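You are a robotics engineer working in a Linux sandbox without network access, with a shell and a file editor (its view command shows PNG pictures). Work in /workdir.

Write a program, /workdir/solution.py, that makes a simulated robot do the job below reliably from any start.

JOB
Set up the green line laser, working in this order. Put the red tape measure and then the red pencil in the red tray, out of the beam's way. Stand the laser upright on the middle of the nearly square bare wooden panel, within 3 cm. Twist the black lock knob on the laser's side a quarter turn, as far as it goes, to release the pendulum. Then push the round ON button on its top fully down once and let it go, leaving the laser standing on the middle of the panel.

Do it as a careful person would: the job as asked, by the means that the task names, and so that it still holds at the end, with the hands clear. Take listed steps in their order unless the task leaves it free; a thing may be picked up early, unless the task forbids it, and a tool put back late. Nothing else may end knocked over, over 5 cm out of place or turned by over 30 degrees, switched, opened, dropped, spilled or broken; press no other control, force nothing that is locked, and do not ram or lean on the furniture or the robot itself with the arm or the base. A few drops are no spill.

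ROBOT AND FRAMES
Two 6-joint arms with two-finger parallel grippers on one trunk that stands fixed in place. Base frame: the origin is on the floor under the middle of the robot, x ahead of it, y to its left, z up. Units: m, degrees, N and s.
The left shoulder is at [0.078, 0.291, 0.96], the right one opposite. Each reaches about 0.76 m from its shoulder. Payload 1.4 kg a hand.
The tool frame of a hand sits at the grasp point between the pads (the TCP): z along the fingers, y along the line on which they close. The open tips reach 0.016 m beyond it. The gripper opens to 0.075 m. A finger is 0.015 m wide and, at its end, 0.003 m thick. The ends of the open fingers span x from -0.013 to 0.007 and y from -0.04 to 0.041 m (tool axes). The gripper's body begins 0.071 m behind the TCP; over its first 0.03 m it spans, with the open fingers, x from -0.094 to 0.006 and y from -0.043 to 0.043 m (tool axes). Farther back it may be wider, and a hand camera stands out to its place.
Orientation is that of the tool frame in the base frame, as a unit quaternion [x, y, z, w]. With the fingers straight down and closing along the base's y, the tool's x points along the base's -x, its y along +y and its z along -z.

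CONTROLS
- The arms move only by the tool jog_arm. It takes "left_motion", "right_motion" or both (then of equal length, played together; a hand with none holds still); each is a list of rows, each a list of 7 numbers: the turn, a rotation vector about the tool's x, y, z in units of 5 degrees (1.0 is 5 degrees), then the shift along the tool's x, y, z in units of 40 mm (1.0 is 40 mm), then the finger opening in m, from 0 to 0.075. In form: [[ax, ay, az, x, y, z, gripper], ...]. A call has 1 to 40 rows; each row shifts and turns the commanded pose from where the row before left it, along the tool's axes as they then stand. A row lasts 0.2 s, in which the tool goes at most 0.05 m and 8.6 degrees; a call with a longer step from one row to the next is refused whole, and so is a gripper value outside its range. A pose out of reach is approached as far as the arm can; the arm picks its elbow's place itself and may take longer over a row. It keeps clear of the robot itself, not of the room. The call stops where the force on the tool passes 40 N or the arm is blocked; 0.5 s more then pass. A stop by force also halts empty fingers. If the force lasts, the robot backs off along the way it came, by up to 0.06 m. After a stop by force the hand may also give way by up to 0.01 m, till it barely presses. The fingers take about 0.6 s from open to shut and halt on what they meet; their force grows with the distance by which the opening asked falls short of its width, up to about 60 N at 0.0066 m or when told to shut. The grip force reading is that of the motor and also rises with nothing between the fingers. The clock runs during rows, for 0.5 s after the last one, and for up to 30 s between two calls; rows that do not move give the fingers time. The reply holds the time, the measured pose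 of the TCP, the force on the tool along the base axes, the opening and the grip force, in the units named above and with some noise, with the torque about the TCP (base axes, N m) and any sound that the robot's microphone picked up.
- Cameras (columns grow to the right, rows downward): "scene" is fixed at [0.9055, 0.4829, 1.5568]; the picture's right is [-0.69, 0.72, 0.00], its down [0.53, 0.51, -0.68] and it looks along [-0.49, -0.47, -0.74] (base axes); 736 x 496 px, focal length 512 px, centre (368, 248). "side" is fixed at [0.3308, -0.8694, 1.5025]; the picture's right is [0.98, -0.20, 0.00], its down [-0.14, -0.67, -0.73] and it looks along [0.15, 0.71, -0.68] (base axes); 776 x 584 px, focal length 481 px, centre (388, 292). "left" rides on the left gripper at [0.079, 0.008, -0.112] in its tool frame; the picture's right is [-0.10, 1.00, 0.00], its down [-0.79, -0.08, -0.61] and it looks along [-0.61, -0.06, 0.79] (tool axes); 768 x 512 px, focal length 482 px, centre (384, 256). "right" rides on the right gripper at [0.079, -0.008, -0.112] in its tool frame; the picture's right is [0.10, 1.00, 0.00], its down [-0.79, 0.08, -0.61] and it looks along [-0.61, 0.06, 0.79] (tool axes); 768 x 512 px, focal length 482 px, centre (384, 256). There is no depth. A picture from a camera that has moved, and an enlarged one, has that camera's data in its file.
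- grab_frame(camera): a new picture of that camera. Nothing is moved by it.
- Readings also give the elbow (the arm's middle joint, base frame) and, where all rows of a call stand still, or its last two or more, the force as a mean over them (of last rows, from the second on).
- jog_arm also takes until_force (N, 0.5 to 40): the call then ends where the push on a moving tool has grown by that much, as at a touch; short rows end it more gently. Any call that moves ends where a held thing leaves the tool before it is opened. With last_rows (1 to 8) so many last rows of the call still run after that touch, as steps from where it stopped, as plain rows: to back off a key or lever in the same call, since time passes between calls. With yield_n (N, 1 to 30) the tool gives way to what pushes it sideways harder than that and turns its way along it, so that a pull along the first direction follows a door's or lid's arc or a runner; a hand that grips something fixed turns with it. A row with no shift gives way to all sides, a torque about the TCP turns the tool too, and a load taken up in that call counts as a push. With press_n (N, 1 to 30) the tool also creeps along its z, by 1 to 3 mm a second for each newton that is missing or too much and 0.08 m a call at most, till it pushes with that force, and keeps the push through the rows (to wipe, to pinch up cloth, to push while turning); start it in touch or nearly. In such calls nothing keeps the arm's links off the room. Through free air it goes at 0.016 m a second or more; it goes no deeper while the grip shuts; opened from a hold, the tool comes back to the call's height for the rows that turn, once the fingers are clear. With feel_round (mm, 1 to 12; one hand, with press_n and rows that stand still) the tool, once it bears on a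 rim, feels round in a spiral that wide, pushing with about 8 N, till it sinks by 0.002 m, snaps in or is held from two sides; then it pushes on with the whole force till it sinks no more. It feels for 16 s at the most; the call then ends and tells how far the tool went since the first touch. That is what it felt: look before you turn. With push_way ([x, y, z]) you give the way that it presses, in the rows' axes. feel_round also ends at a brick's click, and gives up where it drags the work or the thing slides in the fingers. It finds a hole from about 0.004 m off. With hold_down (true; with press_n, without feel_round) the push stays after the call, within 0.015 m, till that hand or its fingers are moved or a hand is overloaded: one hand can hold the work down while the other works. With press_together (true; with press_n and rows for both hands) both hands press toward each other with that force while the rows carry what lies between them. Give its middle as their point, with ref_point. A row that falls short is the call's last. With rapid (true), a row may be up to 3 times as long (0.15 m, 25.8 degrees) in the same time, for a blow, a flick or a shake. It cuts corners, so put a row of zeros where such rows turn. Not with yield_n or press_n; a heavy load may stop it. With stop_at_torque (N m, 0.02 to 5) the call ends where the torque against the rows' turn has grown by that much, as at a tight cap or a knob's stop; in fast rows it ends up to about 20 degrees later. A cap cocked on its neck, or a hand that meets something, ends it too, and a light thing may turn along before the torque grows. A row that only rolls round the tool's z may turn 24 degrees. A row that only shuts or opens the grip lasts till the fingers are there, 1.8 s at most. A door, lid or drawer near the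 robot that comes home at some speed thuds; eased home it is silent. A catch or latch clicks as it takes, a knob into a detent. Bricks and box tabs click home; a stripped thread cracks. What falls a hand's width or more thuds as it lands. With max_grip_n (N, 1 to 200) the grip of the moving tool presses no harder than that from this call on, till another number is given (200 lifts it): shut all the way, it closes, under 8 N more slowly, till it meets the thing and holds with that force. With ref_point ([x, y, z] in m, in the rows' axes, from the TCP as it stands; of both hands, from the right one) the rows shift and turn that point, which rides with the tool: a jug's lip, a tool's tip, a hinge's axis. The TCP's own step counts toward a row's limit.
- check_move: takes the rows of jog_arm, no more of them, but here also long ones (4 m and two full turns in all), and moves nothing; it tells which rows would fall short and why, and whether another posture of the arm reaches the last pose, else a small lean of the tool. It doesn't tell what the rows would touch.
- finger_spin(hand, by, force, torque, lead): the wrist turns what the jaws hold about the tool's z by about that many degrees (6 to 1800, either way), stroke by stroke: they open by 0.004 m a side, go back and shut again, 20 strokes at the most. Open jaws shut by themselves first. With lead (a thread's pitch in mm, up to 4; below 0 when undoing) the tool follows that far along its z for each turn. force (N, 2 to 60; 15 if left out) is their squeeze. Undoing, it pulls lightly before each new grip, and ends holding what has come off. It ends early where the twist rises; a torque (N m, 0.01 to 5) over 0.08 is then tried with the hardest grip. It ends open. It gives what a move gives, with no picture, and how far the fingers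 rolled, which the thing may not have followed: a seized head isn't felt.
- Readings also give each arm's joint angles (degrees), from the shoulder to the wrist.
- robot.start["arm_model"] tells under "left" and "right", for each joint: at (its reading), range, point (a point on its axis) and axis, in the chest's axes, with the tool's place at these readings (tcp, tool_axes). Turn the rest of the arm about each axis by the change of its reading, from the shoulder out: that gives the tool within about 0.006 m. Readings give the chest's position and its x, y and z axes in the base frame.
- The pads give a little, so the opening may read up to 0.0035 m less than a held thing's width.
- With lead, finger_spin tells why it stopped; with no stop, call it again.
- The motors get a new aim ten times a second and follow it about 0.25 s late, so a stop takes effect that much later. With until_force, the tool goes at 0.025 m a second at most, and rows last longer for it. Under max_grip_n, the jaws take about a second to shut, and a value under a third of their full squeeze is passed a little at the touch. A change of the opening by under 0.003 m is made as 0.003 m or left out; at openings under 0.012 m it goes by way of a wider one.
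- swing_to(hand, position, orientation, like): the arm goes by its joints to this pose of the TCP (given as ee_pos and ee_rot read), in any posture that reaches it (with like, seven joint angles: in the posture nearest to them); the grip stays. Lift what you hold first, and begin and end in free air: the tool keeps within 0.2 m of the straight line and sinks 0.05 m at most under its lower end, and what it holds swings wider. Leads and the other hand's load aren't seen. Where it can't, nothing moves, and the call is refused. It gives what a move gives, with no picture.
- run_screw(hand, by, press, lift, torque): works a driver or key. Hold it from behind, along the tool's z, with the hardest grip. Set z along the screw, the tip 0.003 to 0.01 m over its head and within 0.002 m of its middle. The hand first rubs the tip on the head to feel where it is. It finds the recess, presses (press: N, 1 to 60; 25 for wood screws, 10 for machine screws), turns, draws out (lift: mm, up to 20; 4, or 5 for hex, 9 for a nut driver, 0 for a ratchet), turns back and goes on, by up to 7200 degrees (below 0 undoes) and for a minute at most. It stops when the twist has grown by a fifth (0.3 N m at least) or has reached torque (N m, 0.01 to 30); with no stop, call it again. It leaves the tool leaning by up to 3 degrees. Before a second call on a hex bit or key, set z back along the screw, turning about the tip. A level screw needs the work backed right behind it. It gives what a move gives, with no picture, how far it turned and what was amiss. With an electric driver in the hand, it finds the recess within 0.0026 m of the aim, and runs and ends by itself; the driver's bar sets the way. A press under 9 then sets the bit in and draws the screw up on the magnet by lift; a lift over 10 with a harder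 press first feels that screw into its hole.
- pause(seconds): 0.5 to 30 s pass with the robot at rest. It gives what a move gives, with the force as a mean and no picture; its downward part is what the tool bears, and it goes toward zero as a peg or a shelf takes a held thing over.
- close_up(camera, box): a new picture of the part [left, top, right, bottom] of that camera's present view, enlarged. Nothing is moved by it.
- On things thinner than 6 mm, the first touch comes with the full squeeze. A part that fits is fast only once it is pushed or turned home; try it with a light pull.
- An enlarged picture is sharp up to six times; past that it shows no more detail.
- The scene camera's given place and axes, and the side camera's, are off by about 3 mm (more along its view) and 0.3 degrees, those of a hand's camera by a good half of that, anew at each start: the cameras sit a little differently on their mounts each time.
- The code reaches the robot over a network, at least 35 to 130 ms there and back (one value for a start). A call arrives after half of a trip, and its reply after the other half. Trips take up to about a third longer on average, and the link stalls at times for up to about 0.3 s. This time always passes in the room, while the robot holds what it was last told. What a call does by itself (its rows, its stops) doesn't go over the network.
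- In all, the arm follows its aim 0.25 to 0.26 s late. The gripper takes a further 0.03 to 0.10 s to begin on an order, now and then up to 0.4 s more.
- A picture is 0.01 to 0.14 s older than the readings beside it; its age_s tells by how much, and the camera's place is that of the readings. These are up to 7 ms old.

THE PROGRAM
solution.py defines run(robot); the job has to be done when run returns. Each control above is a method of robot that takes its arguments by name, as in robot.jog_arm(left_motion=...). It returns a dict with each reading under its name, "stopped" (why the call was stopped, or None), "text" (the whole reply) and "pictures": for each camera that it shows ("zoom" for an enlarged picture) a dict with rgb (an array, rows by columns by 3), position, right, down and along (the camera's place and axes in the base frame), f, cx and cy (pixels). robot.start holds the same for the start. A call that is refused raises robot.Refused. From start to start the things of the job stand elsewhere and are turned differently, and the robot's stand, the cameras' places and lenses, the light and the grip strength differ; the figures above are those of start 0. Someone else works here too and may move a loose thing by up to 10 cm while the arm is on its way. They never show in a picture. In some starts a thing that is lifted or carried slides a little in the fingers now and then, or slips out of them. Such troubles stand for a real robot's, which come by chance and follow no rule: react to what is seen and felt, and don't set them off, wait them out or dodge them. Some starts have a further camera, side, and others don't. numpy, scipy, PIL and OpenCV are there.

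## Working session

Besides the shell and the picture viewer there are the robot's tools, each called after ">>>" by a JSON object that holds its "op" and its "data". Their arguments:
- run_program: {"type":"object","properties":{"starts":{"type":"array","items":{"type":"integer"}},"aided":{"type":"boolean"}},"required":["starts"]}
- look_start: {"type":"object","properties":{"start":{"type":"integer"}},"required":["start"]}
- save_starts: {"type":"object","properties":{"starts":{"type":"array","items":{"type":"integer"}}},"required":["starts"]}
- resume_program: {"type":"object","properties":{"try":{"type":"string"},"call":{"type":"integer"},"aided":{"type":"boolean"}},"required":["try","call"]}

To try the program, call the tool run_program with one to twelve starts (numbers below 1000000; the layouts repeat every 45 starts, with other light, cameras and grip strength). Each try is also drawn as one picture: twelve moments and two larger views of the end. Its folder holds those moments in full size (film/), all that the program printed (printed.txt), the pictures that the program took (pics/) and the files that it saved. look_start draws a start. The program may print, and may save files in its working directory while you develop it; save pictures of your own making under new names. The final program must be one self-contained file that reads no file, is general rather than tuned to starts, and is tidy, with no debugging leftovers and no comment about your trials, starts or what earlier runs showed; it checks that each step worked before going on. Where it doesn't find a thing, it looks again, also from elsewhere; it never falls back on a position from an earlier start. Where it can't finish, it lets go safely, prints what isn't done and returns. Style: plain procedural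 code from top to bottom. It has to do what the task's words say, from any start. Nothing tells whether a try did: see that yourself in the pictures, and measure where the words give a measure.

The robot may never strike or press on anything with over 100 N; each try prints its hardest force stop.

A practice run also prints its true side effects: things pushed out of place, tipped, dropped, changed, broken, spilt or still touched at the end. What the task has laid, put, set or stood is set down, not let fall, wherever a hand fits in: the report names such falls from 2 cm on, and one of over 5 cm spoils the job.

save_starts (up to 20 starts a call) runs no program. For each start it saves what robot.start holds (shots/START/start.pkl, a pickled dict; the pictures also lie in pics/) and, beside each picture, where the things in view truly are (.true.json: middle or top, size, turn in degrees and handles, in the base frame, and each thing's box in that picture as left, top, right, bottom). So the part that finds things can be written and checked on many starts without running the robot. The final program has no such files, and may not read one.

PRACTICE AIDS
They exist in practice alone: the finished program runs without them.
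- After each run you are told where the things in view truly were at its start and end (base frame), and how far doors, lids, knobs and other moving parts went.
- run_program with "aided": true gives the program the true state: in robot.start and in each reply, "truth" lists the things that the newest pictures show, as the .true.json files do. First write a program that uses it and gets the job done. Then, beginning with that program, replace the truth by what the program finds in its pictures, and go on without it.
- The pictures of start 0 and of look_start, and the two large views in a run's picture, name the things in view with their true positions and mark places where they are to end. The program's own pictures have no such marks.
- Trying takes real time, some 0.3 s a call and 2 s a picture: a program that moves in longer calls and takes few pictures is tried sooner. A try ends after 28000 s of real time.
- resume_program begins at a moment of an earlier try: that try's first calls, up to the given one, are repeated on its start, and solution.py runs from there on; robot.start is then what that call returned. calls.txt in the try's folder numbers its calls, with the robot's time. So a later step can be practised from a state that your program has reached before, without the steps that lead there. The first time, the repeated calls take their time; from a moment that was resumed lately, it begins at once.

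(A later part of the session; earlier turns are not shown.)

```bash
cd /workdir/dev; cat parts/c_cloth.py parts/d_arm.py
```

```text
# ---------------------------------------------------------------- placing a camera by the cloth's pattern

CELL = 0.001
MAP_CORNER = np.array([-0.3, -1.1])
MAP_CELLS = (1500, 2000)


def lens_of(view):
    return np.array([[view.f, 0, view.centre[0]], [0, view.f, view.centre[1]], [0, 0, 1]])


def cell_place(cells):
    flat = MAP_CORNER + CELL * np.asarray(cells, float)
    return np.concatenate([flat, np.full_like(flat[..., :1], BENCH_Z)], -1)


def pattern_of(view, corner, size):
    """The cloth's fine pattern, as seen from straight above, in a window of the map; and where it is seen."""
    to_ray = np.c_[[0, CELL, 0], [CELL, 0, 0], cell_place(corner) - view.pose[:3, 3]]
    warp = lens_of(view) @ view.pose[:3, :3].T @ to_ray
    grey = np.float32(view.clear & (view.hsv[..., 1] < 0.3))
    layers = np.dstack([np.log(view.rgb.mean(2) + 0.03), grey])
    layers = cv2.warpPerspective(layers, warp, size[::-1], flags=cv2.INTER_LINEAR | cv2.WARP_INVERSE_MAP)
    seen = cv2.erode(np.float32(layers[..., 1] > 0.5), np.ones((5, 5)))
    fine, coarse = (cv2.GaussianBlur(layers[..., 0] * seen, (0, 0), width)
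                    / (cv2.GaussianBlur(seen, (0, 0), width) + 1e-4) for width in (1.2, 5))
    pattern = (fine - coarse) * seen
    return pattern / (np.sqrt(cv2.GaussianBlur(pattern ** 2, (0, 0), 6)) + 0.01), seen


def map_cloth(job):
    """Map the cloth round the things from enlarged parts of the scene camera's view."""
    view = view_of(job.robot.start["pictures"]["scene"])
    height, width = view.clear.shape
    total, count = np.zeros((2,) + MAP_CELLS, np.float32)
    for left, top in product(range(4), repeat=2):
        box = np.array([left * width, top * height, (left + 1) * width, (top + 1) * height]) // 4
        places = on_level(view, combinations(np.linspace(*box[::2], 4), np.linspace(*box[1::2], 4), [0])[:, :2], BENCH_Z)
        if min(np.linalg.norm(places - pose[:3, 3], axis=1).min() for pose in job.known.values()) < 0.2:
            part = view_of(job.robot.close_up(camera="scene", box=box.tolist())["pictures"]["zoom"])
            pattern, seen = pattern_of(part, (0, 0), MAP_CELLS)
            total += pattern
            count += seen
    job.cloth = total / np.maximum(count, 1)


def peak_of(scores):
    """(score, place to a fraction of a cell) of the highest score, which may not lie on the rim."""
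    i, j = np.unravel_index(scores.argmax(), scores.shape)
    if min(i, j) == 0 or max(i, j) == len(scores) - 1:
        return 0.0, None
    before, after = scores[[i - 1, i], [j, j - 1]], scores[[i + 1, i], [j, j + 1]]
    return scores[i, j], (i, j) + (before - after) / (2 * (before + after - 2 * scores[i, j]) - 1e-9)


def locate(cloth, view):
    """Correct the view's pose by matching patches of the cloth with the map: the number that agree, or 0."""
    for reach, half, slack in ((55, 24, 3.0), (6, 16, 1.2)):
        ahead = on_level(view, view.centre, BENCH_Z) - view.pose[:3, 3]
        middle = view.pose[:3, 3] + ahead * min(1, 0.3 / np.linalg.norm(ahead))
        corner = np.clip((middle[:2] - MAP_CORNER) // CELL - 300, 90, np.subtract(MAP_CELLS, 690)).astype(int)
        pattern, seen = pattern_of(view, corner, (600, 600))
        pixels, places = [], []
        for i, j in product(range(half, 600 - half, 16), repeat=2):
            patch = np.s_[i - half:i + half, j - half:j + half]
            if seen[patch].mean() < 0.8:
                continue
            top, left = corner + (i, j) - half - reach
            around = cloth[top:top + 2 * (half + reach), left:left + 2 * (half + reach)]
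            score, offset = peak_of(cv2.matchTemplate(around, pattern[patch], cv2.TM_CCOEFF_NORMED))
            if score > 0.4:
                pixels.append(project(view, cell_place(corner + (i, j))))
                places.append(cell_place(corner + (i, j) + offset - reach))
        if len(places) < 20:
            return 0
        pixels, places = np.array(pixels), np.array(places)
        agree = cv2.findHomography(places[:, :2], pixels, cv2.RANSAC, slack)[1].ravel() > 0
        if agree.sum() < 15 or np.linalg.eigvalsh(np.cov(places[agree, :2].T))[0] < 0.012 ** 2:
            return 0
        guess = np.linalg.inv(view.pose)
        _, turned, moved = cv2.solvePnP(places[agree], pixels[agree], lens_of(view), None,
                                        cv2.Rodrigues(guess[:3, :3])[0], guess[:3, 3:].copy(), True)
        view.pose = np.linalg.inv(nudged(shift(*moved.ravel()), np.r_[0, 0, 0, np.degrees(turned.ravel())]))
    print('  located', agree.sum(), 'of', len(agree))  # dev
    return agree.sum()


# ---------------------------------------------------------------- the arms' geometry

SHOULDERS = {"left": (0.06, 0.3, 0.96), "right": (0.06, -0.3, 0.96)}
SHOULDER_LINK, UPPER_ARM, WRIST_LINK = 0.02, 0.264, 0.074
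FOREARM = (0.245, 0, 0.06)
WRIST_TO_TOOL = (0.044, 0, 0.1663)
OPEN = 0.075
# By joint: heading, shoulder, elbow, and the wrist's pitch, yaw and roll.
LOWEST = np.array([-110, -60, 33, -84, -82, -112])
HIGHEST = np.array([110, 110, 160, 84, 82, 112])
COMFORT = np.array([20, 20, 30, 15, 25, 15])
FRICTION_LAG = np.array([0.18, 0.72, 0.4, 0.25, 0.32, 0.33])
RAISING = np.array([0, -1, 0.6, 0, 0, 0])
PARKED = {"left": np.array([25, -15, 105, 75, 0, 0]), "right": np.array([-25, -15, 105, 75, 0, 0])}
# The edge of an open finger as its hand's camera sees it, in the tool's frame.
FINGER_EDGE = np.array([[-42.5, 37.9, -34.8], [-17.2, 37.2, 0], [-4.4, 37, 13.3], [5.1, 37.4, 14.9],
                        [6.7, 39.7, 14], [5.1, 45.6, -11.7]]) / 1000


def forward(hand, joints):
    heading, shoulder, elbow, pitch, yaw, roll = np.moveaxis(joints, -1, 0)
    return (standing(*SHOULDERS[hand], heading) @ shift(SHOULDER_LINK, 0, 0) @ turn("y", shoulder)
            @ shift(0, 0, UPPER_ARM) @ turn("y", elbow - 90) @ shift(*FOREARM) @ turn("y", pitch - 90)
            @ shift(0, 0, -WRIST_LINK) @ turn("x", yaw) @ turn("z", roll) @ turn("y", 180) @ shift(*WRIST_TO_TOOL))


def inverse(hand, pose):
    """Joint angles for a tool pose; beyond reach, the elbow comes out straight."""
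    x, y, z = np.moveaxis(pose[..., :3, 3] - pose[..., :3, :3] @ WRIST_TO_TOOL - SHOULDERS[hand], -1, 0)
    heading = np.arctan2(y, x)
    axes = turn("z", -np.degrees(heading))[..., :3, :3] @ pose[..., :3, :3] * (-1, 1, -1)
    slope = np.arctan2(axes[..., 0, 2], axes[..., 2, 2])
    out, up = np.hypot(x, y) - SHOULDER_LINK + WRIST_LINK * np.sin(slope), z + WRIST_LINK * np.cos(slope)
    forearm = np.linalg.norm(FOREARM)
    bend = np.arccos(np.clip((out ** 2 + up ** 2 - UPPER_ARM ** 2 - forearm ** 2) / (2 * UPPER_ARM * forearm), -1, 1))
    shoulder = np.arctan2(out, up) - np.arctan2(forearm * np.sin(bend), UPPER_ARM + forearm * np.cos(bend))
    elbow = bend + np.arctan2(FOREARM[2], FOREARM[0])
    return np.degrees(np.stack([heading, shoulder, elbow, slope + np.pi - shoulder - elbow,
                                -np.arcsin(np.clip(axes[..., 1, 2], -1, 1)),
                                np.arctan2(axes[..., 1, 0], axes[..., 1, 1])], -1))


def jacobian(hand, joints):
    poses = forward(hand, joints + np.r_[np.zeros((1, 6)), 0.01 * np.eye(6)])
    return np.array([twist_between(poses[0], pose) for pose in poses[1:]]).T / 0.01


def finger_points(opening):
    """Corners of the finger on the tool's +y side."""
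    return np.array([[-0.005, 0, 0.014], [0.006, 0, 0.015], [-0.005, 0.003, 0.014], [0.006, 0.003, 0.015],
                     [-0.018, 0, 0], [-0.018, 0.006, 0], [-0.045, 0, -0.035], [-0.045, 0.016, -0.035],
                     [0.006, 0.016, -0.035], [0.006, 0, -0.06], [0.006, 0.025, -0.06],
                     [-0.07, 0, -0.06], [-0.07, 0.025, -0.06]]) + (0, opening / 2, 0)


# ---------------------------------------------------------------- where the hands truly are

OFFSET_SPREAD = np.array([1, 1.2, 1.2, 3, 1.5, 3])
FRAME_SPREAD = np.array([0.012, 0.012, 0.005, 0.3, 0.3, 0.5])
LOCAL_SPREAD = np.array([0.0012, 0.0012, 0.0012, 0.25, 0.25, 0.25])
SIGHTING_NOISE = np.array([0.0007, 0.0007, 0.0007, 0.2, 0.2, 0.2])


def read_pose(reply, hand):
    pose = shift(*reply[hand + "_ee_pos"])
    pose[:3, :3] = Rotation.from_quat(reply[hand + "_ee_rot"]).as_matrix()
    return pose


def new_arm(robot, hand):
    """joints and command are as the motors read them; offsets, sightings and weights correct them."""
    pose = read_pose(robot.start, hand)
    mount = np.linalg.inv(pose) @ view_of(robot.start["pictures"][hand]).pose
    joints = inverse(hand, pose)
    return SimpleNamespace(robot=robot, name=hand, joints=joints, command=joints, way=np.zeros(6),
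                           opening=OPEN, width=OPEN, clicks=0, given_mount=mount, mount=mount, edges=0,
                           offsets=np.zeros(6), sightings=[], postures=np.zeros((0, 6)), weights=np.zeros((0, 6)),
                           failures=np.zeros((0, 6)))


def likeness(postures, others, width=20):
    return np.exp(-((postures[..., None, :] - others) ** 2).sum(-1) / (2 * width ** 2))


def frame_error(arm):
    return FRAME_SPREAD ** 2 * arm.weights.sum(0)


def error_at(arm, posture):
    return frame_error(arm) + LOCAL_SPREAD ** 2 * (likeness(posture, arm.postures) @ arm.weights)


def learn_errors(arm):
    """Explain all sightings of the camera by joint offsets, a frame error and smooth local errors."""
    read, cameras, noise = map(np.array, zip(*arm.sightings))
    tools = cameras @ np.linalg.inv(arm.mount)
    for _ in range(2):
        arm.postures = read + arm.offsets
        slopes = np.concatenate([jacobian(arm.name, posture) for posture in arm.postures])
        misses = np.concatenate([twist_between(*pair) for pair in zip(forward(arm.name, arm.postures), tools)])
        covariance = (slopes * OFFSET_SPREAD ** 2 @ slopes.T
                      + np.kron(np.ones((len(read), len(read))), np.diag(FRAME_SPREAD ** 2))
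                      + np.kron(likeness(arm.postures, arm.postures), np.diag(LOCAL_SPREAD ** 2))
                      + np.diag(noise.ravel() ** 2))
        weights = np.linalg.solve(covariance, misses + slopes @ arm.offsets)
        arm.offsets = OFFSET_SPREAD ** 2 * (slopes.T @ weights)
        arm.weights = weights.reshape(-1, 6)


def tool_pose(arm):
    posture = arm.joints + arm.offsets
    return nudged(forward(arm.name, posture), error_at(arm, posture))


def rough_postures(arm, poses):
    return inverse(arm.name, shift(*-frame_error(arm)[:3]) @ poses)


def posture_for(arm, pose):
    return inverse(arm.name, nudged(pose, -error_at(arm, rough_postures(arm, pose))))


def learn_mount(arm, view):
    """Find how the camera sits on the hand from the open fingers' edges, summed over all pictures."""
    brightness = np.log(view.rgb.mean(2) + 0.05)
    arm.edges = arm.edges + np.minimum(np.hypot(*np.gradient(brightness)), 0.08)
    edge = along(FINGER_EDGE, 0.001)
    steps = np.arange(-0.004, 0.0041, 0.00025)
    moves = combinations(steps, steps, steps[::2] * 1.5)
    lens = SimpleNamespace(pose=arm.given_mount, f=view.f, centre=view.centre)
    pixels = project(lens, np.r_[edge, edge * (1, -1, 1)] - moves[:, None] @ arm.given_mount[:3, :3].T)
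    scores = ndimage.map_coordinates(cv2.GaussianBlur(arm.edges, (0, 0), 0.7), pixels.T[::-1], order=1).mean(0)
    best = moves[np.argmax(scores * np.exp(-((moves / (0.015, 0.015, 0.015)) ** 2).sum(1)))]
    arm.mount = arm.given_mount @ shift(*best)
    print('  mount', best * 1000)  # dev


def hand_view(job, arm):
    """A picture from the hand's camera, which also corrects the arm's readings where the cloth shows."""
    jog(arm, [], rest=1)
    view = view_of(arm.robot.grab_frame(camera=arm.name)["pictures"][arm.name])
    if arm.width > OPEN - 0.0005:
        learn_mount(arm, view)
    tool = tool_pose(arm)
    view.pose = expected = tool @ arm.mount
    view.clear[int(0.74 * len(view.clear)):] = False
    for side in (1, -1):
        view.clear &= ~filled(view, tool, finger_points(arm.width) * (1, side, 1), 6)
    support = arm.opening > 0 and job.cloth is not None and locate(job.cloth, view)
    if support:
        miss = twist_between(expected, view.pose)
        print('  miss', np.round(twist_between(tool, view.pose @ np.linalg.inv(arm.mount)) * [1000, 1000, 1000, 1, 1, 1], 1), support)  # dev
        if np.linalg.norm(miss[:3]) < 0.06 and np.linalg.norm(miss[3:]) < 10:
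            arm.sightings.append((arm.joints, view.pose, SIGHTING_NOISE * max(70 / support, 1) ** 2))
    if arm.sightings:
        learn_errors(arm)
    view.pose = tool_pose(arm) @ arm.mount
    return view


# ---------------------------------------------------------------- moving

def steps_between(hand, start, end, pace):
    """Postures from start to end, about pace metres apart."""
    poses = forward(hand, np.linspace(start, end, 5))
    twists = np.array([twist_between(*pair) for pair in zip(poses, poses[1:])])
    size = max(np.linalg.norm(twists[:, :3], axis=1).max(), np.linalg.norm(twists[:, 3:], axis=1).max() / 190)
    return list(np.linspace(start, end, int(4 * size / pace) + 2)[1:])


def play(arm, commands, **options):
    """Command the motors to these angles, a row for each. Tells whether the arm got to the end."""
    for first in range(0, len(commands), 40):
        batch = commands[first:first + 40]
        poses = forward(arm.name, np.array([arm.command, *batch]))
        rows = [[*Rotation.from_matrix(step[:3, :3]).as_rotvec(degrees=True) / 5, *step[:3, 3] / 0.04, arm.opening]
                for step in np.linalg.inv(poses[:-1]) @ poses[1:]]
        reply = arm.robot.jog_arm(**{arm.name + "_motion": np.round(rows, 5).tolist()}, **options)
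        arm.joints = inverse(arm.name, read_pose(reply, arm.name))
        arm.command = batch[-1]
        arm.width = reply[arm.name + "_grip_width"]
        arm.clicks += "click" in str(reply.get("heard"))
        arm.reply = reply  # dev
        _state.lags.append((arm.name, arm.joints + arm.offsets, arm.command - arm.joints, arm.way, arm.width, arm.opening, len(_state.w.log) - 1, len(commands), bool(reply["stopped"])))  # dev
        if reply.get("heard"): print('  HEARD', reply["heard"])  # dev
        if reply["stopped"] or "out of reach" in reply["text"]:
            print('  STOP', reply["stopped"], "out of reach" in reply["text"], reply[arm.name + "_wrist_force"], np.round(arm.joints + arm.offsets))  # dev
            arm.command, arm.way = arm.joints, np.zeros(6)
            return False
    return True


def jog(arm, postures, pace=0.03, rest=0):
    """Move through true postures, leading each joint by its friction and by the strain of the load."""
    strain = np.clip(arm.command - arm.joints - FRICTION_LAG * arm.way, -4, 4)
    joints, commands = arm.joints, [arm.command]
    for posture in postures:
        for step in steps_between(arm.name, joints, posture - arm.offsets, pace):
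            arm.way = np.clip(arm.way + (step - joints) / 0.12, -1, 1)
            joints = step
            commands += steps_between(arm.name, commands[-1], joints + strain + FRICTION_LAG * arm.way, 0.04)
    return play(arm, commands[1:] + commands[-1:] * rest)


def relax(arm):
    """Take the strain off the arm, so that it neither bears nor presses on what it touches."""
    play(arm, steps_between(arm.name, arm.command, arm.joints + FRICTION_LAG * arm.way, 0.005))


def follow(arm, poses, pace=0.015):
    return jog(arm, [posture_for(arm, pose) for pose in poses], pace)


def glide(arm, goal, pace=0.015):
    """Move the tool in a straight line."""
    start = tool_pose(arm)
    twist = twist_between(start, goal)
    count = int(max(np.linalg.norm(twist[:3]) / 0.015, np.linalg.norm(twist[3:]) / 4)) + 1
    return follow(arm, [nudged(start, twist * k / count) for k in range(1, count + 1)], pace)


def miss_of(arm, goal):
    """How far the tool is from the goal, along the goal's axes."""
    return (np.linalg.inv(goal) @ tool_pose(arm))[:3, 3]


def settle(arm, goal, tolerance, tries=5):
    """Take out what friction and load have left of the way to the goal. Tells whether nothing is in the way."""
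    unyielded = np.zeros(3)
    for _ in range(tries):
        print('   settle', np.round(miss_of(arm, goal) * 1000, 1), np.round(posture_for(arm, goal) - arm.joints - arm.offsets, 2))  # dev
        if (np.abs(miss_of(arm, goal)) < tolerance).all():
            break
        free = follow(arm, [goal])
        unyielded += miss_of(arm, goal)
        if not free or np.linalg.norm(unyielded) > 0.016:
            print('BLOCKED', (unyielded * 1000).round(1))  # dev
            return False
    return True


def set_fingers(arm, opening):
    if opening != arm.opening:
        arm.opening = opening
        jog(arm, [], rest=4)
```

```bash
cd /workdir/dev; cat parts/e_plan.py
```

```text
# ---------------------------------------------------------------- choosing how to take and put things

CLUTTER_HEIGHT = 0.125
UNFIT = 20
MOVE_COST = 1.5
CARRY_HEIGHT = {"tape": 0.08, "pencil": 0.08, "laser": PANEL_HEIGHT + 0.03}
OPENING = {"tape": OPEN, "laser": OPEN, "pencil": 0.034}
THING_POINTS = {"tape": discs(0, 0, (0.01,), 0.038)[::2], "laser": combinations((-0.035, 0.035), (-0.06, 0.045), (0.03,)),
                "pencil": combinations(np.linspace(-0.096, 0.096, 9), (0,), (0.005,))}
HAND_POINTS = np.r_[combinations((-0.094, -0.045, 0.006), (-0.05, 0, 0.05), (-0.071, -0.1)),
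                    combinations((0.067, 0.092), (-0.02, 0.02), (-0.1, -0.125)), combinations((0.04,), (0,), (-0.11,)),
                    combinations((-0.09, -0.005), (-0.035, 0.035), (-0.165, -0.2))]


def hand_points(opening):
    return np.r_[finger_points(opening), finger_points(opening) * (1, -1, 1), HAND_POINTS]


def pointing(yaw, tilt):
    """A tool that points down, and by tilt toward the bearing yaw."""
    return turn("z", yaw) @ turn("y", 180 - np.asarray(tilt))


def lifted(pose, height):
    return shift(0, 0, height) @ pose


def backed(pose, distance):
    return pose @ shift(0, 0, -np.asarray(distance))


def strain_of(arm, poses):
    """Cost of coming near the joints' limits, or near a posture in which the hand has failed before."""
    postures = rough_postures(arm, poses)
    room = np.minimum(postures - LOWEST, HIGHEST - postures)
    return (UNFIT * (room.min(-1) < 0) + (np.clip(1 - room / COMFORT, 0, 2) ** 2).sum(-1)
            + 0.5 * likeness(postures, arm.failures, 12).sum(-1))


def note_failure(arm, pose):
    print('failure noted')  # dev
    arm.failures = np.r_[arm.failures, [rough_postures(arm, pose)]]


def gap_to(name, pose, points):
    """How near a set of points comes to a thing; the tray is only its walls."""
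    local = (points - pose[:3, 3]) @ pose[:3, :3]
    beside = (np.abs(local[..., :2]) - THINGS[name].size[:2]).max(-1)
    if name == "tray":
        beside = np.abs(beside + 0.004) - 0.004
    return np.maximum(beside, local[..., 2] - THINGS[name].size[2]).min(-1)


def crowding_of(known, points, leave_out=(), wanted=0.025):
    """Cost of bringing a set of points near the known things."""
    gap = np.min([gap_to(name, pose, points) for name, pose in known.items() if name not in leave_out], 0)
    return 3 * np.clip(1 - gap / wanted, 0, None) ** 2 + UNFIT / 4 * (gap < 0) * (1 - gap / 0.002)


def far_side(known):
    """The level direction across the row of things, away from the robot."""
    x, y, _ = known["panel"][:3, 3] - known["tray"][:3, 3]
    away = np.array([y, -x, 0]) / np.hypot(x, y)
    return away * np.sign(away @ known["panel"][:3, 3])


def hazard_of(known, poses, opening, leave_out):
    """Cost of a hand near the known things, near the bench, or low over the far side, where other tools lie."""
    points = placed(poses, hand_points(opening))
    heights = points[..., 2] - BENCH_Z
    beyond = (points - poses[..., None, :3, 3]) @ far_side(known)
    clutter = (np.clip(CLUTTER_HEIGHT - heights, 0, None) * np.clip(beyond - 0.03, 0, None)).max(-1) / 0.003
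    low = np.clip(1 - heights[..., -len(HAND_POINTS):].min(-1) / 0.04, 0, None)
    return crowding_of(known, points, leave_out) + clutter + 6 * low ** 2


def grips_of(name):
    """Ways to take a thing, in its frame: where to aim, how it is then held, and a cost."""
    if name == "laser":
        yaws, skews, tilts, offsets = (-90, 90), (0,), range(-30, 61, 6), (0,)
    elif name == "tape":
        yaws, skews, tilts, offsets = (0, 90, 180, 270), (-12, 0, 12), range(-8, 57, 8), (0,)
    else:
        yaws, skews, tilts, offsets = (0, 180), (-15, 0, 15), range(0, 51, 10), (-0.05, -0.025, 0, 0.025, 0.05)
    yaw, skew, tilt, offset = combinations(yaws, skews, tilts, offsets).T
    tip = -placed(pointing(0, tilt), finger_points(0))[..., 2].min(-1)
    place = shift(offset, 0, {"laser": 0.05, "tape": 0.006, "pencil": 0.0}[name] + tip)
    cost = ((tilt - 15) / 50) ** 2 + (skew / 25) ** 2 + (offset / 0.06) ** 2
    return place @ pointing(yaw + skew, tilt), place @ pointing(yaw, tilt), cost


def hover_distance(poses):
    """How far back along the tool the fingers clear everything on the bench."""
    return (BENCH_Z + CLUTTER_HEIGHT + 0.025 - poses[..., 2, 3]) / -poses[..., 2, 2]


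def carry_path(name, start, goal, spin, count):
    """Level poses of a thing on its way, turning mostly late, once it has left its neighbours."""
    part = np.linspace(0, 1, count)
    x, y = (start[..., k, 3, None] * (1 - part) + goal[..., k, 3, None] * part for k in (0, 1))
    yaw = yaw_of(start)[..., None] + np.asarray(spin)[..., None] * part ** 1.3
    return standing(x, y, BENCH_Z + CARRY_HEIGHT[name], yaw)


def best_route(job, arm, name, starts, holds, costs, goals, goal_costs):
    """The cheapest pairing of a hold and a goal: (cost, index of the hold, goal, turn on the way)."""
    tools = goals @ holds[:, None]
    totals = costs[:, None] + goal_costs + strain_of(arm, tools)
    hold, goal = np.unravel_index(np.argsort(totals, None)[:3000], totals.shape)
    totals = totals[hold, goal] + hazard_of(job.known, tools[hold, goal], OPENING[name], (name, "panel"))
    spin = wrapped(yaw_of(goals[goal]) - yaw_of(starts[hold]))
    spins = np.stack([spin, spin - 360 * np.sign(spin)])
    paths = carry_path(name, starts[hold], goals[goal], spins, 10)
    totals = totals + strain_of(arm, paths @ holds[hold, None]).max(-1) + (spins / 200) ** 2
    way, best = np.unravel_index(totals.argmin(), totals.shape)
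    return totals[way, best], hold[best], goals[goal[best]], spins[way, best]


def plan_move(job, name, goals_for):
    """The best hand and grip to take a thing and put it at one of the goals that goals_for gives."""
    goals = goals_for(job, name)
    aims, holds, costs = grips_of(name)
    tools = job.known[name] @ aims
    starts = tools @ np.linalg.inv(holds)
    costs = costs + np.max([hazard_of(job.known, backed(tools, distance), OPENING[name], (name, "panel"))
                            for distance in (0, 0.03, 0.06)], 0)
    costs += crowding_of(job.known, placed(tools, hand_points(OPENING[name])), set(job.known) - {"panel"}, 0.008)
    plans = []
    for arm in job.arms.values():
        taking = costs + strain_of(arm, tools) + strain_of(arm, backed(tools, hover_distance(tools))) / 2
        few = np.argsort(taking + strain_of(arm, lifted(tools, CARRY_HEIGHT[name])))[:60]
        cost, k, goal, spin = best_route(job, arm, name, starts[few], holds[few], taking[few], *goals)
        plans.append(SimpleNamespace(cost=cost, arm=arm, aim=aims[few[k]], hold=holds[few[k]], goal=goal, spin=spin,
                                     goals_for=goals_for))
    return min(plans, key=lambda plan: plan.cost)


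def tray_goals(job, name):
    """Places in the tray and their costs; the tape measure goes to one side, to leave the pencil room."""
    x, y, yaw = combinations(np.linspace(-0.06, 0.06, 7), np.linspace(-0.055, 0.055, 11), range(0, 360, 15)).T
    goals = job.known["tray"] @ standing(x, y, TRAY_FLOOR, yaw)
    costs = crowding_of(job.known, placed(goals, THING_POINTS[name]), (name,), 0.02)
    if name == "tape":
        costs += (np.clip(0.035 - np.abs(y), 0, None) / 0.02) ** 2 + (np.clip(0.05 - np.abs(x), 0, None) / 0.06) ** 2
    keep = costs < costs.min() + 2
    return goals[keep], costs[keep]


def knob_grips():
    """Tool poses that pinch the knob's fin, in the frame of the upright fin, and their costs."""
    side, tilt = combinations((1, -1), range(0, 73, 6)).T
    tools = pointing(90 * side, tilt * side)
    reach = placed(tools, finger_points(0))[..., 1].max(-1)
    level = placed(tools, [[0, 0, 0.007]])[:, 0, 2]
    return shift(0, 0.001 - reach, -level) @ tools, ((tilt - 62) / 40) ** 2 + 0.5 * (side < 0)


def twist_costs(job, lasers):
    """Costs of twisting the knob, by arm, pose of the laser and grip."""
    grips, costs = knob_grips()
    tools = (lasers @ KNOB)[:, None, None] @ turn("y", np.linspace(LOCKED, FREE + 10, 5)) @ grips[:, None]
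    tools = np.concatenate([tools, backed(tools[:, :, [0, -1]], 0.06)], 2)
    costs = costs + hazard_of(job.known, tools, 0.02, ("laser",)).max(-1)
    return np.array([costs + 2 * strain_of(arm, tools).max(-1) for arm in job.arms.values()])


def panel_goals(job, name):
    """The middle of the panel, at every turn and at no cost."""
    yaws = np.arange(0, 360, 7.5)
    return standing(*job.known["panel"][:2, 3], BENCH_Z + PANEL_HEIGHT, yaws), np.zeros(len(yaws))


def twist_goals(job, name):
    """Where to stand the laser, and the cost of getting from there to a twist of its knob on the panel.

    It may take several holds to turn the knob toward a hand; the laser's old place serves for changing hold.
    """
    middle, _ = panel_goals(job, name)
    aside = standing(*job.laser_home[:2, 3] - 0.02 * far_side(job.known)[:2], BENCH_Z, yaw_of(middle))
    goals = np.r_[middle, aside]
    costs = np.r_[twist_costs(job, middle).min((0, 2)), np.full(len(aside), np.inf)]
    detour = np.repeat([0, 2 * MOVE_COST], len(middle))
    _, holds, grip_costs = grips_of(name)
    tools = lifted(goals, 0.03) @ holds[:, None]
    handling = grip_costs[:, None] / 2 + hazard_of(job.known, goals @ holds[:, None], OPEN, (name, "panel"))
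    handling = np.concatenate([handling + 1.5 * strain_of(arm, tools) for arm in job.arms.values()])
    for _ in range(3):
        onward = (handling + costs).min(1, keepdims=True)
        costs = np.minimum(costs, MOVE_COST + detour + (handling + onward).min(0))
    return goals, costs
```

```bash
cd /workdir/dev; cat parts/f_steps.py; cat devtail.py; cat build.sh
```

```text
# ---------------------------------------------------------------- looking and getting about

GOOD_MATCH = {"tray": 0.45, "panel": 0.45, "laser": 0.55, "tape": 0.75, "pencil": 0.6}
SURE_MATCH = 0.85
FAIR_MATCH = 0.4
HEIGHT_SPREAD = {"tray": 0.004, "panel": 0.004, "laser": 0.001, "tape": 0.002, "pencil": 0}
SHOULDER_PLATE = combinations((-0.09, 0.17), (-0.44, 0.44), (0.8, 0.865))


def travel(arm, goal):
    """Go to a posture by the joints, raised enough to pass over everything on the bench."""
    start = arm.joints + arm.offsets
    for rise in range(0, 40, 3):
        leg = np.linspace(start, goal, 12) + rise * RAISING
        if placed(forward(arm.name, leg), hand_points(OPEN))[..., 2].min() > BENCH_Z + CLUTTER_HEIGHT:
            break
    return jog(arm, [leg[0], leg[-1], goal], pace=0.035)


def park(job, but=None):
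    for arm in job.arms.values():
        if arm is not but and np.abs(arm.joints + arm.offsets - PARKED[arm.name]).max() > 10:
            travel(arm, PARKED[arm.name])


def survey(job, arm, target):
    """Look at a place from three very different postures, which calibrates the hand."""
    park(job, but=arm)
    x, y, _ = target - SHOULDERS[arm.name]
    heading = np.degrees(np.arctan2(y, x))
    views = []
    for posture in ((-12, 22, 92, 55, 0, -55), (0, 14, 106, 28, 0, 0), (12, 28, 82, 60, 0, 55)):
        travel(arm, np.array(posture) + (heading, 0, 0, 0, 0, 0))
        views.append(hand_view(job, arm))
    return views


def fixed_view(job, camera, picture):
    view = view_of(picture)
    view.pose[:3, 3] += job.cameras[camera]
    view.clear = ~filled(view, np.eye(4), SHOULDER_PLATE)
    return view


def snapshot(job, camera):
    return fixed_view(job, camera, job.robot.grab_frame(camera=camera)["pictures"][camera])


def close_view(job, camera, name, pose):
    """An enlarged picture of a thing's place from a fixed camera."""
    view = view_of(job.robot.start["pictures"][camera])
    size = np.array(view.clear.shape[::-1])
    pixels = hull_of(view, pose, THINGS[name].body)
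    half = size * np.clip(0.7 * (np.ptp(pixels, axis=0) / size).max(), 0.1, 0.5)
    middle = np.clip((pixels.min(0) + pixels.max(0)) / 2, half, size - half)
    box = np.r_[np.ceil(middle - half), np.floor(middle + half)].astype(int)
    return fixed_view(job, camera, job.robot.close_up(camera=camera, box=box.tolist())["pictures"]["zoom"])


def measure(job, view, name, pose):
    """Fit a thing that rests near this pose: (match, pose).

    Its height is left free, as the camera's distance is uncertain; it is then moved along the ray onto its support.
    """
    before = pose  # dev
    match, pose = refine(view, name, job.known, resting(job.known, name, pose),
                         (0.02, 0.02, HEIGHT_SPREAD[name], 0, 0, 10))
    height = pose[2, 3]  # dev
    if name != "laser":
        middle, z = THINGS[name].body[:, 2].mean(), support_z(job.known, name, *pose[:2, 3])
        x, y, _ = on_level(view, project(view, lifted(pose, middle)[:3, 3]), z + middle)
        pose = standing(x, y, z, yaw_of(pose))
    print('confirm', name, 'f%.0f' % view.f, round(match, 2), (twist_between(before, pose) * [1000, 1000, 1000, 1, 1, 1]).round(1)[[0, 1, 2, 5]], pose[:2, 3].round(4), round(height, 4), yaw_of(pose).round(1))  # dev
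    return match, pose


def align_side_camera(job):
    """Shift the side camera so that it sees the things where the scene camera does."""
    views = [snapshot(job, camera) for camera in job.cameras]
    gaps = []
    for name, pose in job.known.items():
        (scene_match, scene), (side_match, side) = (measure(job, view, name, pose) for view in views)
        if min(scene_match, side_match) > GOOD_MATCH[name]:
            gaps.append(np.r_[(scene - side)[:2, 3], 0])
    print('align', np.round(np.array(gaps) * 1000).tolist())  # dev
    if gaps:
        job.cameras["side"] = np.median(gaps, 0)


def accept(job, name, fits):
    """Note the first sure fit of a thing, or else the best that is good enough. Tells whether there is one."""
    best = GOOD_MATCH[name]
    for match, pose in fits:
        if match > best:
            best, job.known[name] = match, pose
        if best > SURE_MATCH:
            break
    return best > GOOD_MATCH[name]


def find_from_afar(job, name):
    park(job)
    return accept(job, name, (measure(job, close_view(job, camera, name, pose), name, pose) for camera in job.cameras
                              for _, pose in search(snapshot(job, camera), name, job.known)[:2]))


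def find_by_hand(job, name):
    return accept(job, name, (measure(job, view, name, pose) for arm, bearing in product(job.arms.values(), (0, -40))
                              for view in survey(job, arm, placed(standing(*SHOULDERS[arm.name], bearing), [[1, 0, 0]])[0])
                              for _, pose in search(view, name, job.known)[:1]))


def find(job, name):
    """Look for a thing where it was, then everywhere with the fixed cameras, then with the hands' cameras."""
    last = job.known.pop(name, None)
    if last is not None and accept(job, name, [measure(job, close_view(job, "scene", name, last), name, last)]):
        return
    if not find_from_afar(job, name) and not find_by_hand(job, name):
        raise GiveUp(f"the {name} is nowhere to be seen")


def has_moved(job, name):
    """Look at the tray or the panel again, with the arms where they are, and note if it has been moved."""
    last = job.known[name]
    fits = [measure(job, close_view(job, "scene", name, last), name, last)]
    if fits[0][0] < SURE_MATCH:
        fits += [measure(job, close_view(job, camera, name, pose), name, pose) for camera in job.cameras
                 for _, pose in search(snapshot(job, camera), name, job.known)[:1] if 0.012 < apart(pose, last) < 0.15]
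    match, pose = max(fits, key=first_of)
    if match < GOOD_MATCH[name] or apart(pose, last) < 0.012:
        return False
    print('MOVED', name)  # dev
    job.known[name] = pose
    return True


def spot(job, arm, name):
    """Measure a thing from the hand: the view, or None if the thing isn't about where it was thought to be."""
    view = hand_view(job, arm)
    match, pose = measure(job, view, name, job.known[name])
    if match < FAIR_MATCH:
        return None
    change = twist_between(job.known[name], pose)
    job.known[name] = pose
    return view if np.linalg.norm(change[:3]) < 0.025 and np.linalg.norm(change[3:]) < 15 else None


def back_out(arm, distance):
    relax(arm)
    glide(arm, backed(tool_pose(arm), distance), 0.01)


def approach(job, arm, name, aim, far, near, opening):
    """Close in on a tool pose that is given in the thing's frame, from far to near behind it.

    The thing is measured anew on the way. Gives the last view, or None if it has moved or the way is blocked.
    """
    park(job, but=arm)
    arm.opening = OPEN
    planned = job.known[name] @ aim
    if travel(arm, posture_for(arm, backed(planned, far))) and spot(job, arm, name):
        view = glide(arm, job.known[name] @ backed(aim, near + 0.015)) and spot(job, arm, name)
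        view = view and glide(arm, job.known[name] @ backed(aim, near)) and spot(job, arm, name)
        if view:
            set_fingers(arm, opening)
            if settle(arm, job.known[name] @ backed(aim, near), (0.003, 0.001 if opening == OPEN else 0.002, 0.003)):
                return view
        back_out(arm, 0.04)
    note_failure(arm, planned)
    return None


# ---------------------------------------------------------------- taking and putting

RAKE_STROKE = 0.1
DESTINATION = {"tape": "tray", "pencil": "tray", "laser": "panel"}
WIDTH = {"tape": (0.061, 0.073), "pencil": (0.004, 0.016), "laser": (0.063, 0.073), "fin": (0.004, 0.0105)}


def clear_distance(name, grip):
    """How far back along the tool the fingers are just clear of the thing."""
    distances = np.arange(0.02, 0.15, 0.004)
    gaps = gap_to(name, np.eye(4), placed(backed(grip, distances), finger_points(0)))
    return distances[np.argmax(gaps > 0.006)]


def holds(arm, name):
    return arm.opening == 0 and WIDTH[name][0] < arm.width < WIDTH[name][1]


def pinch(arm, name, aim):
    """Move in and shut the fingers. Tells whether they hold the thing; if not, they are opened and drawn back."""
    start, opening = tool_pose(arm), arm.opening
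    if glide(arm, aim, 0.006) and miss_of(arm, aim)[2] > -0.008 and settle(arm, aim, (0.003, 0.002, 0.002), tries=2):
        set_fingers(arm, 0)
        print('width', name, arm.width, (miss_of(arm, aim) * 1000).round(1))  # dev
        if holds(arm, name):
            return True
        set_fingers(arm, opening)
    print('pinch failed', (miss_of(arm, aim) * 1000).round(1))  # dev
    back_out(arm, miss_of(arm, start)[2] + 0.02)
    note_failure(arm, aim)
    return False


def check_hold(job, name, plan):
    """See how the laser hangs in the fingers, in case it has slid. Tells whether the thing is still held."""
    if name == "laser" and holds(plan.arm, name):
        view = hand_view(job, plan.arm)
        tool = tool_pose(plan.arm)
        match, pose = refine(view, name, job.known, tool @ np.linalg.inv(plan.hold), (0.01, 0.01, 0.015, 5, 5, 2))
        print('hold', round(match, 2), (twist_between(tool @ np.linalg.inv(plan.hold), pose) * [1000, 1000, 1000, 1, 1, 1]).round(1), plan.arm.width)  # dev
        if match > 0.7 * GOOD_MATCH[name]:
            plan.hold = np.linalg.inv(pose) @ tool
    return holds(plan.arm, name)


def carry(job, name, plan):
    """Lift the held thing and carry it to above its goal. Tells whether it is still held."""
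    arm = plan.arm
    start = job.known[name] @ plan.aim @ np.linalg.inv(plan.hold)
    path = carry_path(name, start, plan.goal, plan.spin, 25)
    if not glide(arm, path[0] @ plan.hold, 0.008) or not check_hold(job, name, plan):
        return False
    settle(arm, path[0] @ plan.hold, 0.004)
    for _ in range(3):
        if not holds(arm, name) or not follow(arm, path[1:] @ plan.hold, 0.02):
            return False
        if not holds(arm, name) or not has_moved(job, DESTINATION[name]):
            break
        _, _, plan.goal, plan.spin = best_route(job, arm, name, path[-1:], plan.hold[None], np.zeros(1),
                                                *plan.goals_for(job, name))
        path = carry_path(name, path[-1], plan.goal, plan.spin, 25)
    if not check_hold(job, name, plan):
        return False
    print('carried', arm.width, (miss_of(arm, path[-1] @ plan.hold) * 1000).round(1))  # dev
    settle(arm, path[-1] @ plan.hold, 0.003)
    return holds(arm, name)


def put_down(name, plan):
    """Lower the thing till it bears its own weight. Tells whether it was held up to then."""
    arm, goal = plan.arm, plan.goal @ plan.hold
    arrived = glide(arm, lifted(goal, 0.012), 0.01) and glide(arm, lifted(goal, -0.004), 0.004) and holds(arm, name)
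    print('down', (twist_between(goal, tool_pose(arm)) * [1000, 1000, 1000, 1, 1, 1]).round(1), arm.reply[arm.name + "_wrist_force"], arm.width)  # dev
    relax(arm)
    print('relaxed', (twist_between(goal, tool_pose(arm)) * [1000, 1000, 1000, 1, 1, 1]).round(1), arm.reply[arm.name + "_wrist_force"])  # dev
    return arrived


def move(job, name, plan):
    """One go at carrying out a plan to move a thing. Tells whether the thing was lifted."""
    arm = plan.arm
    print('plan', name, arm.name, round(plan.cost, 1), round(plan.spin), plan.goal[:3, 3].round(3))  # dev
    if plan.cost > UNFIT:
        raise GiveUp(f"the {name} is out of reach")
    far, near = hover_distance(job.known[name] @ plan.aim), clear_distance(name, plan.aim)
    if not approach(job, arm, name, plan.aim, far, near, OPENING[name]):
        return False
    if not pinch(arm, name, job.known[name] @ plan.aim):
        return False
    if not (carry(job, name, plan) and put_down(name, plan)) and holds(arm, name):
        lower_to_rest(arm)
    job.known[name] = tool_pose(arm) @ np.linalg.inv(plan.hold)
    set_fingers(arm, OPENING[name])
    glide(arm, backed(tool_pose(arm), near + 0.02) if name == "laser" else lifted(tool_pose(arm), 0.06), 0.01)
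    return True


def rake_pencil(job, arm):
    """Pull the nearer end of the pencil toward the arm with the shut fingertips, so that it comes within easy reach."""
    pencil = job.known["pencil"]
    shoulder = placed(np.linalg.inv(pencil), [SHOULDERS[arm.name]])[0]
    behind = np.sign(shoulder) * (0.045, -0.022, 0)
    bearing, tilt = combinations((-20, 0, 20), range(10, 51, 5)).T
    frames = standing(*behind, np.degrees(np.arctan2(*(behind - shoulder)[1::-1])) + bearing)
    aims = frames @ shift([[0], [-RAKE_STROKE]], 0, 0.0005) @ pointing(0, tilt) @ shift(-0.006, 0, -0.015)
    costs = (strain_of(arm, pencil @ aims) + hazard_of(job.known, pencil @ aims, 0, ("pencil",))).sum(0)
    costs += (bearing / 20) ** 2 + (tilt / 40) ** 2
    start, end = aims[:, costs.argmin()]
    print('rake', costs.min().round(1), bearing[costs.argmin()], tilt[costs.argmin()])  # dev
    if costs.min() > UNFIT:
        raise GiveUp("the pencil is out of reach")
    if approach(job, arm, "pencil", start, hover_distance(pencil @ start), 0.025, 0):
        pencil = job.known["pencil"]
        if glide(arm, pencil @ start, 0.006) and settle(arm, pencil @ start, 0.003, tries=1):
            glide(arm, pencil @ end, 0.008)
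        print('raked', (twist_between(pencil @ end, tool_pose(arm)) * 1000)[:3].round(1), arm.reply[arm.name + "_wrist_force"])  # dev
        glide(arm, lifted(tool_pose(arm), 0.07), 0.01)


def lower_to_rest(arm):
    """Lower what the hand holds till it rests on something."""
    for _ in range(12):
        goal = lifted(tool_pose(arm), -0.015)
        if not glide(arm, goal, 0.005) or tool_pose(arm)[2, 3] > goal[2, 3] + 0.008:
            break
    relax(arm)


# ---------------------------------------------------------------- the steps

TRIES = 8
CENTRED, NEARLY_CENTRED = 0.015, 0.022
AWKWARD = 3.5
CLEAR_RIDGE = 0.6


def lies_in_tray(job, arm, name):
    """Whether a thing that has just left the hand is in the tray."""
    tray = job.known["tray"]
    if name == "tape":
        if not spot(job, arm, name):
            find(job, name)
        return lies_over(job.known, "tray", *job.known[name][:2, 3])
    if apart(job.known[name], tray) > 0.18:
        return False
    set_fingers(arm, OPEN)
    if ridge_in_tray(hand_view(job, arm), tray) > CLEAR_RIDGE:
        return True
    park(job)
    views = [hand_view(job, arm)] + [close_view(job, camera, "tray", tray) for camera in job.cameras]
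    return any(ridge_in_tray(view, tray) > CLEAR_RIDGE for view in views) or not find_from_afar(job, name)


def stow(job, name):
    """Put a thing in the tray."""
    rakes = 2 if name == "pencil" else 0
    for _ in range(TRIES):
        find(job, "tray")
        find(job, name)
        plan = plan_move(job, name, tray_goals)
        if plan.cost > AWKWARD and rakes:
            rakes -= 1
            rake_pencil(job, min(job.arms.values(), key=lambda arm: apart(shift(*SHOULDERS[arm.name]), job.known[name])))
        elif move(job, name, plan) and lies_in_tray(job, plan.arm, name):
            return
    raise GiveUp(f"the {name} could not be put in the tray")


def stand_laser(job, tolerance, for_twist=False):
    """See that the laser stands on the middle of the panel; for a twist, with its knob toward a hand."""
    for _ in range(TRIES):
        park(job)
        find(job, "panel")
        find(job, "laser")
        centred = apart(job.known["laser"], job.known["panel"]) < tolerance
        print('off centre', apart(job.known["laser"], job.known["panel"]).round(4))  # dev
        if centred and not for_twist:
            return
        plan = plan_move(job, "laser", twist_goals if for_twist else panel_goals)
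        if centred and twist_costs(job, job.known["laser"][None]).min() < min(plan.cost + MOVE_COST, UNFIT):
            return
        move(job, "laser", plan)
    raise GiveUp("the laser could not be stood on the middle of the panel")


def twist(job):
    """One go at twisting the knob to its stop. Tells whether it is seen there."""
    costs = twist_costs(job, job.known["laser"][None])[:, 0]
    hand, choice = np.unravel_index(costs.argmin(), costs.shape)
    arm, grip = job.arms[HANDS[hand]], knob_grips()[0][choice]
    print('twist', arm.name, choice, costs.min())  # dev
    view = approach(job, arm, "laser", KNOB @ turn("y", LOCKED) @ grip, 0.065, 0.022, 0.026)
    if not view:
        return False
    knob, angle = job.known["laser"] @ KNOB, np.clip(fin_angle(view, job.known["laser"]), LOCKED, FREE)
    print('fin', angle)  # dev
    if angle > LOCKED + 5:
        follow(arm, backed(knob @ turn("y", np.linspace(LOCKED, angle, 20)) @ grip, 0.022))
    path = knob @ turn("y", np.linspace(angle, FREE + 6, 20)) @ grip
    if not pinch(arm, "fin", path[0]):
        return False
    follow(arm, path[1:], 0.012)
    print('turned', (twist_between(path[-1], tool_pose(arm)) * [1000, 1000, 1000, 1, 1, 1]).round(1), arm.width, arm.reply[arm.name + "_wrist_force"], arm.reply[arm.name + "_moment"])  # dev
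    set_fingers(arm, 0.03)
    back_out(arm, 0.045)
    set_fingers(arm, OPEN)
    view = spot(job, arm, "laser")
    print('fin', view and fin_angle(view, job.known["laser"]))  # dev
    if view and abs(fin_angle(view, job.known["laser"]) - FREE) < 5:
        return True
    note_failure(arm, path[-1])
    return False


def press(job):
    """One go at pushing the button down. Tells whether it has clicked or the lamp has come on."""
    yaw, tilt = combinations(range(0, 360, 15), range(0, 46, 5)).T
    grips = BUTTON @ pointing(yaw, tilt) @ shift(-np.minimum(0.0004 * tilt, 0.005), 0, -0.015)
    tools = job.known["laser"] @ grips
    costs = np.array([strain_of(arm, tools) + strain_of(arm, backed(tools, 0.05)) + (tilt / 25) ** 2
                      + hazard_of(job.known, tools, OPEN, ("laser",)) for arm in job.arms.values()])
    hand, choice = np.unravel_index(costs.argmin(), costs.shape)
    arm, grip = job.arms[HANDS[hand]], grips[choice]
    print('press', arm.name, yaw[choice], tilt[choice], costs.min())  # dev
    if not approach(job, arm, "laser", lifted(grip, 0.01), 0.05, 0.008, 0):
        return False
    touch = job.known["laser"] @ grip
    glide(arm, lifted(touch, 0.008), 0.006)
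    settle(arm, lifted(touch, 0.008), (0.0015, 0.0015, 0.003))
    arm.clicks = 0
    glide(arm, lifted(touch, -0.012), 0.004)
    for _ in range(3):
        clicked = arm.clicks > 0
        print('pushed', clicked, (twist_between(touch, tool_pose(arm)) * [1000, 1000, 1000, 1, 1, 1]).round(1), arm.reply[arm.name + "_wrist_force"])  # dev
        glide(arm, lifted(tool_pose(arm), -0.006), 0.004)
        if clicked:
            break
    print('pushed', arm.clicks, (twist_between(touch, tool_pose(arm)) * [1000, 1000, 1000, 1, 1, 1]).round(1), arm.reply[arm.name + "_wrist_force"])  # dev
    relax(arm)
    glide(arm, lifted(touch, 0.035), 0.01)
    set_fingers(arm, OPEN)
    view = spot(job, arm, "laser")
    lit = bool(view) and lamp_is_lit(view, job.known["laser"])
    if arm.clicks or lit:
        return True
    note_failure(arm, touch)
    return False


def free_pendulum(job):
    for _ in range(TRIES):
        if twist(job):
            return
        stand_laser(job, NEARLY_CENTRED, for_twist=True)
    raise GiveUp("the knob could not be twisted")


def switch_on(job):
    for _ in range(TRIES):
        stand_laser(job, NEARLY_CENTRED)
        if press(job):
            return
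    raise GiveUp("the button could not be pushed")


def get_bearings(job):
    """Find the things, and bring the cameras and the hands to agree on where they are."""
    for name in THINGS:
        find(job, name)
    if "side" in job.cameras:
        align_side_camera(job)
    job.laser_home = job.known["laser"]
    map_cloth(job)
    survey(job, job.arms["left"], (job.known["laser"] + job.known["panel"])[:3, 3] / 2)
    survey(job, job.arms["right"], job.known["tape"][:3, 3])


def let_go(job):
    """Set down whatever a hand still holds, and take both hands away."""
    for arm in job.arms.values():
        if arm.opening == 0 and arm.width > WIDTH["pencil"][0]:
            lower_to_rest(arm)
            set_fingers(arm, min(arm.width + 0.02, OPEN))
            back_out(arm, 0.06)
    park(job)


def run(robot):
    job = SimpleNamespace(robot=robot, known={}, cloth=None, arms={hand: new_arm(robot, hand) for hand in HANDS},
                          cameras={camera: np.zeros(3) for camera in ("scene", "side")
                                   if camera in robot.start["pictures"]})
    to_do = ["tape measure in the tray", "pencil in the tray", "laser on the panel", "knob twisted",
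             "button pushed", "laser left on the middle of the panel"]
    try:
        get_bearings(job)
        stow(job, "tape")
        to_do.pop(0)
        stow(job, "pencil")
        to_do.pop(0)
        stand_laser(job, CENTRED, for_twist=True)
        to_do.pop(0)
        free_pendulum(job)
        to_do.pop(0)
        switch_on(job)
        to_do.pop(0)
        stand_laser(job, NEARLY_CENTRED)
    except (GiveUp, robot.Refused) as trouble:
        print(f"Stopped, as {trouble}. Not done: {', '.join(to_do)}.")  # say
        let_go(job)


# ---- development logging ----
import pickle as _pickle, builtins as _b, traceback as _tb
np.set_printoptions(suppress=True, linewidth=200, precision=4)
_state = SimpleNamespace(w=None, f=None, n=0, lags=[])
def print(*a):
    if _state.f is None: _state.f = open('dev.txt', 'w')
    _b.print('[%d]' % (len(_state.w.log) - 1), *a, file=_state.f, flush=True)
def debug_view(view, name, pose, extra=()):
    im = np.ascontiguousarray((np.clip(view.rgb, 0, 1) ** 0.8 * 255).astype(np.uint8)[..., ::-1])
    im[~view.clear] = im[~view.clear] // 2 + np.uint8([40, 0, 0])
    for part in (visible_parts(view, name, pose) if name else []) + list(extra):
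        cv2.polylines(im, [np.clip(hull_of(view, pose, part), -5000, 5000).round().astype(np.int32)], True, (0, 255, 255), 1)
    _state.n += 1
    cv2.imwrite('v%03d_%02d_%s.jpg' % (len(_state.w.log) - 1, _state.n, name), im)
_refine = refine
def refine(view, name, known, pose, *a):
    m, p = _refine(view, name, known, pose, *a)
    debug_view(view, name, p)
    _pickle.dump(dict(png=cv2.imencode('.png', (view.raw * 255).round().astype(np.uint8))[1], clear=np.packbits(view.clear), pose=view.pose, f=view.f,
                      centre=view.centre, name=name, known=dict(known), prior=pose, args=a, out=(m, p)), open('r%03d_%02d.pkl' % (len(_state.w.log) - 1, _state.n), 'wb'))
    return m, p
class _Log:
    def __init__(self, robot):
        self._r = robot; self.Refused = robot.Refused; self.start = robot.start; self.log = []
        self._add('start', {}, robot.start)
    def _add(self, name, kw, r):
        rr = {k: v for k, v in r.items() if k != 'pictures'}
        rr['pictures'] = {c: {a: b for a, b in p.items() if a != 'rgb'} for c, p in r.get('pictures', {}).items()}
        self.log.append((name, kw, rr))
    def __getattr__(self, name):
        f = getattr(self._r, name)
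        def g(**kw):
            try:
                r = f(**kw)
            except self.Refused as e:
                self.log.append((name, kw, {'refused': str(e), 'pictures': {}})); raise
            self._add(name, kw, r)
            return r
        return g
_run = run
def run(robot):
    _state.w = w = _Log(robot); _state.f = None
    try:
        _run(w)
    except Exception:
        print(_tb.format_exc()); _b.print(_tb.format_exc()[-300:])
    finally:
        _pickle.dump(_state.lags, open('lags.pkl', 'wb'))
        _pickle.dump(w.log, open('log.pkl', 'wb'))
#!/bin/bash
cd /workdir/dev
if [ "$1" = final ]; then cat parts/*.py | grep -v '  # dev$' | sed 's/  # say$//' > ../solution.py; else cat parts/*.py devtail.py | sed 's/^\( *\)print(\(.*\))  # say$/\1_b.print(\2)/' > ../solution.py; fi
python -m py_compile ../solution.py && wc -l ../solution.py
```

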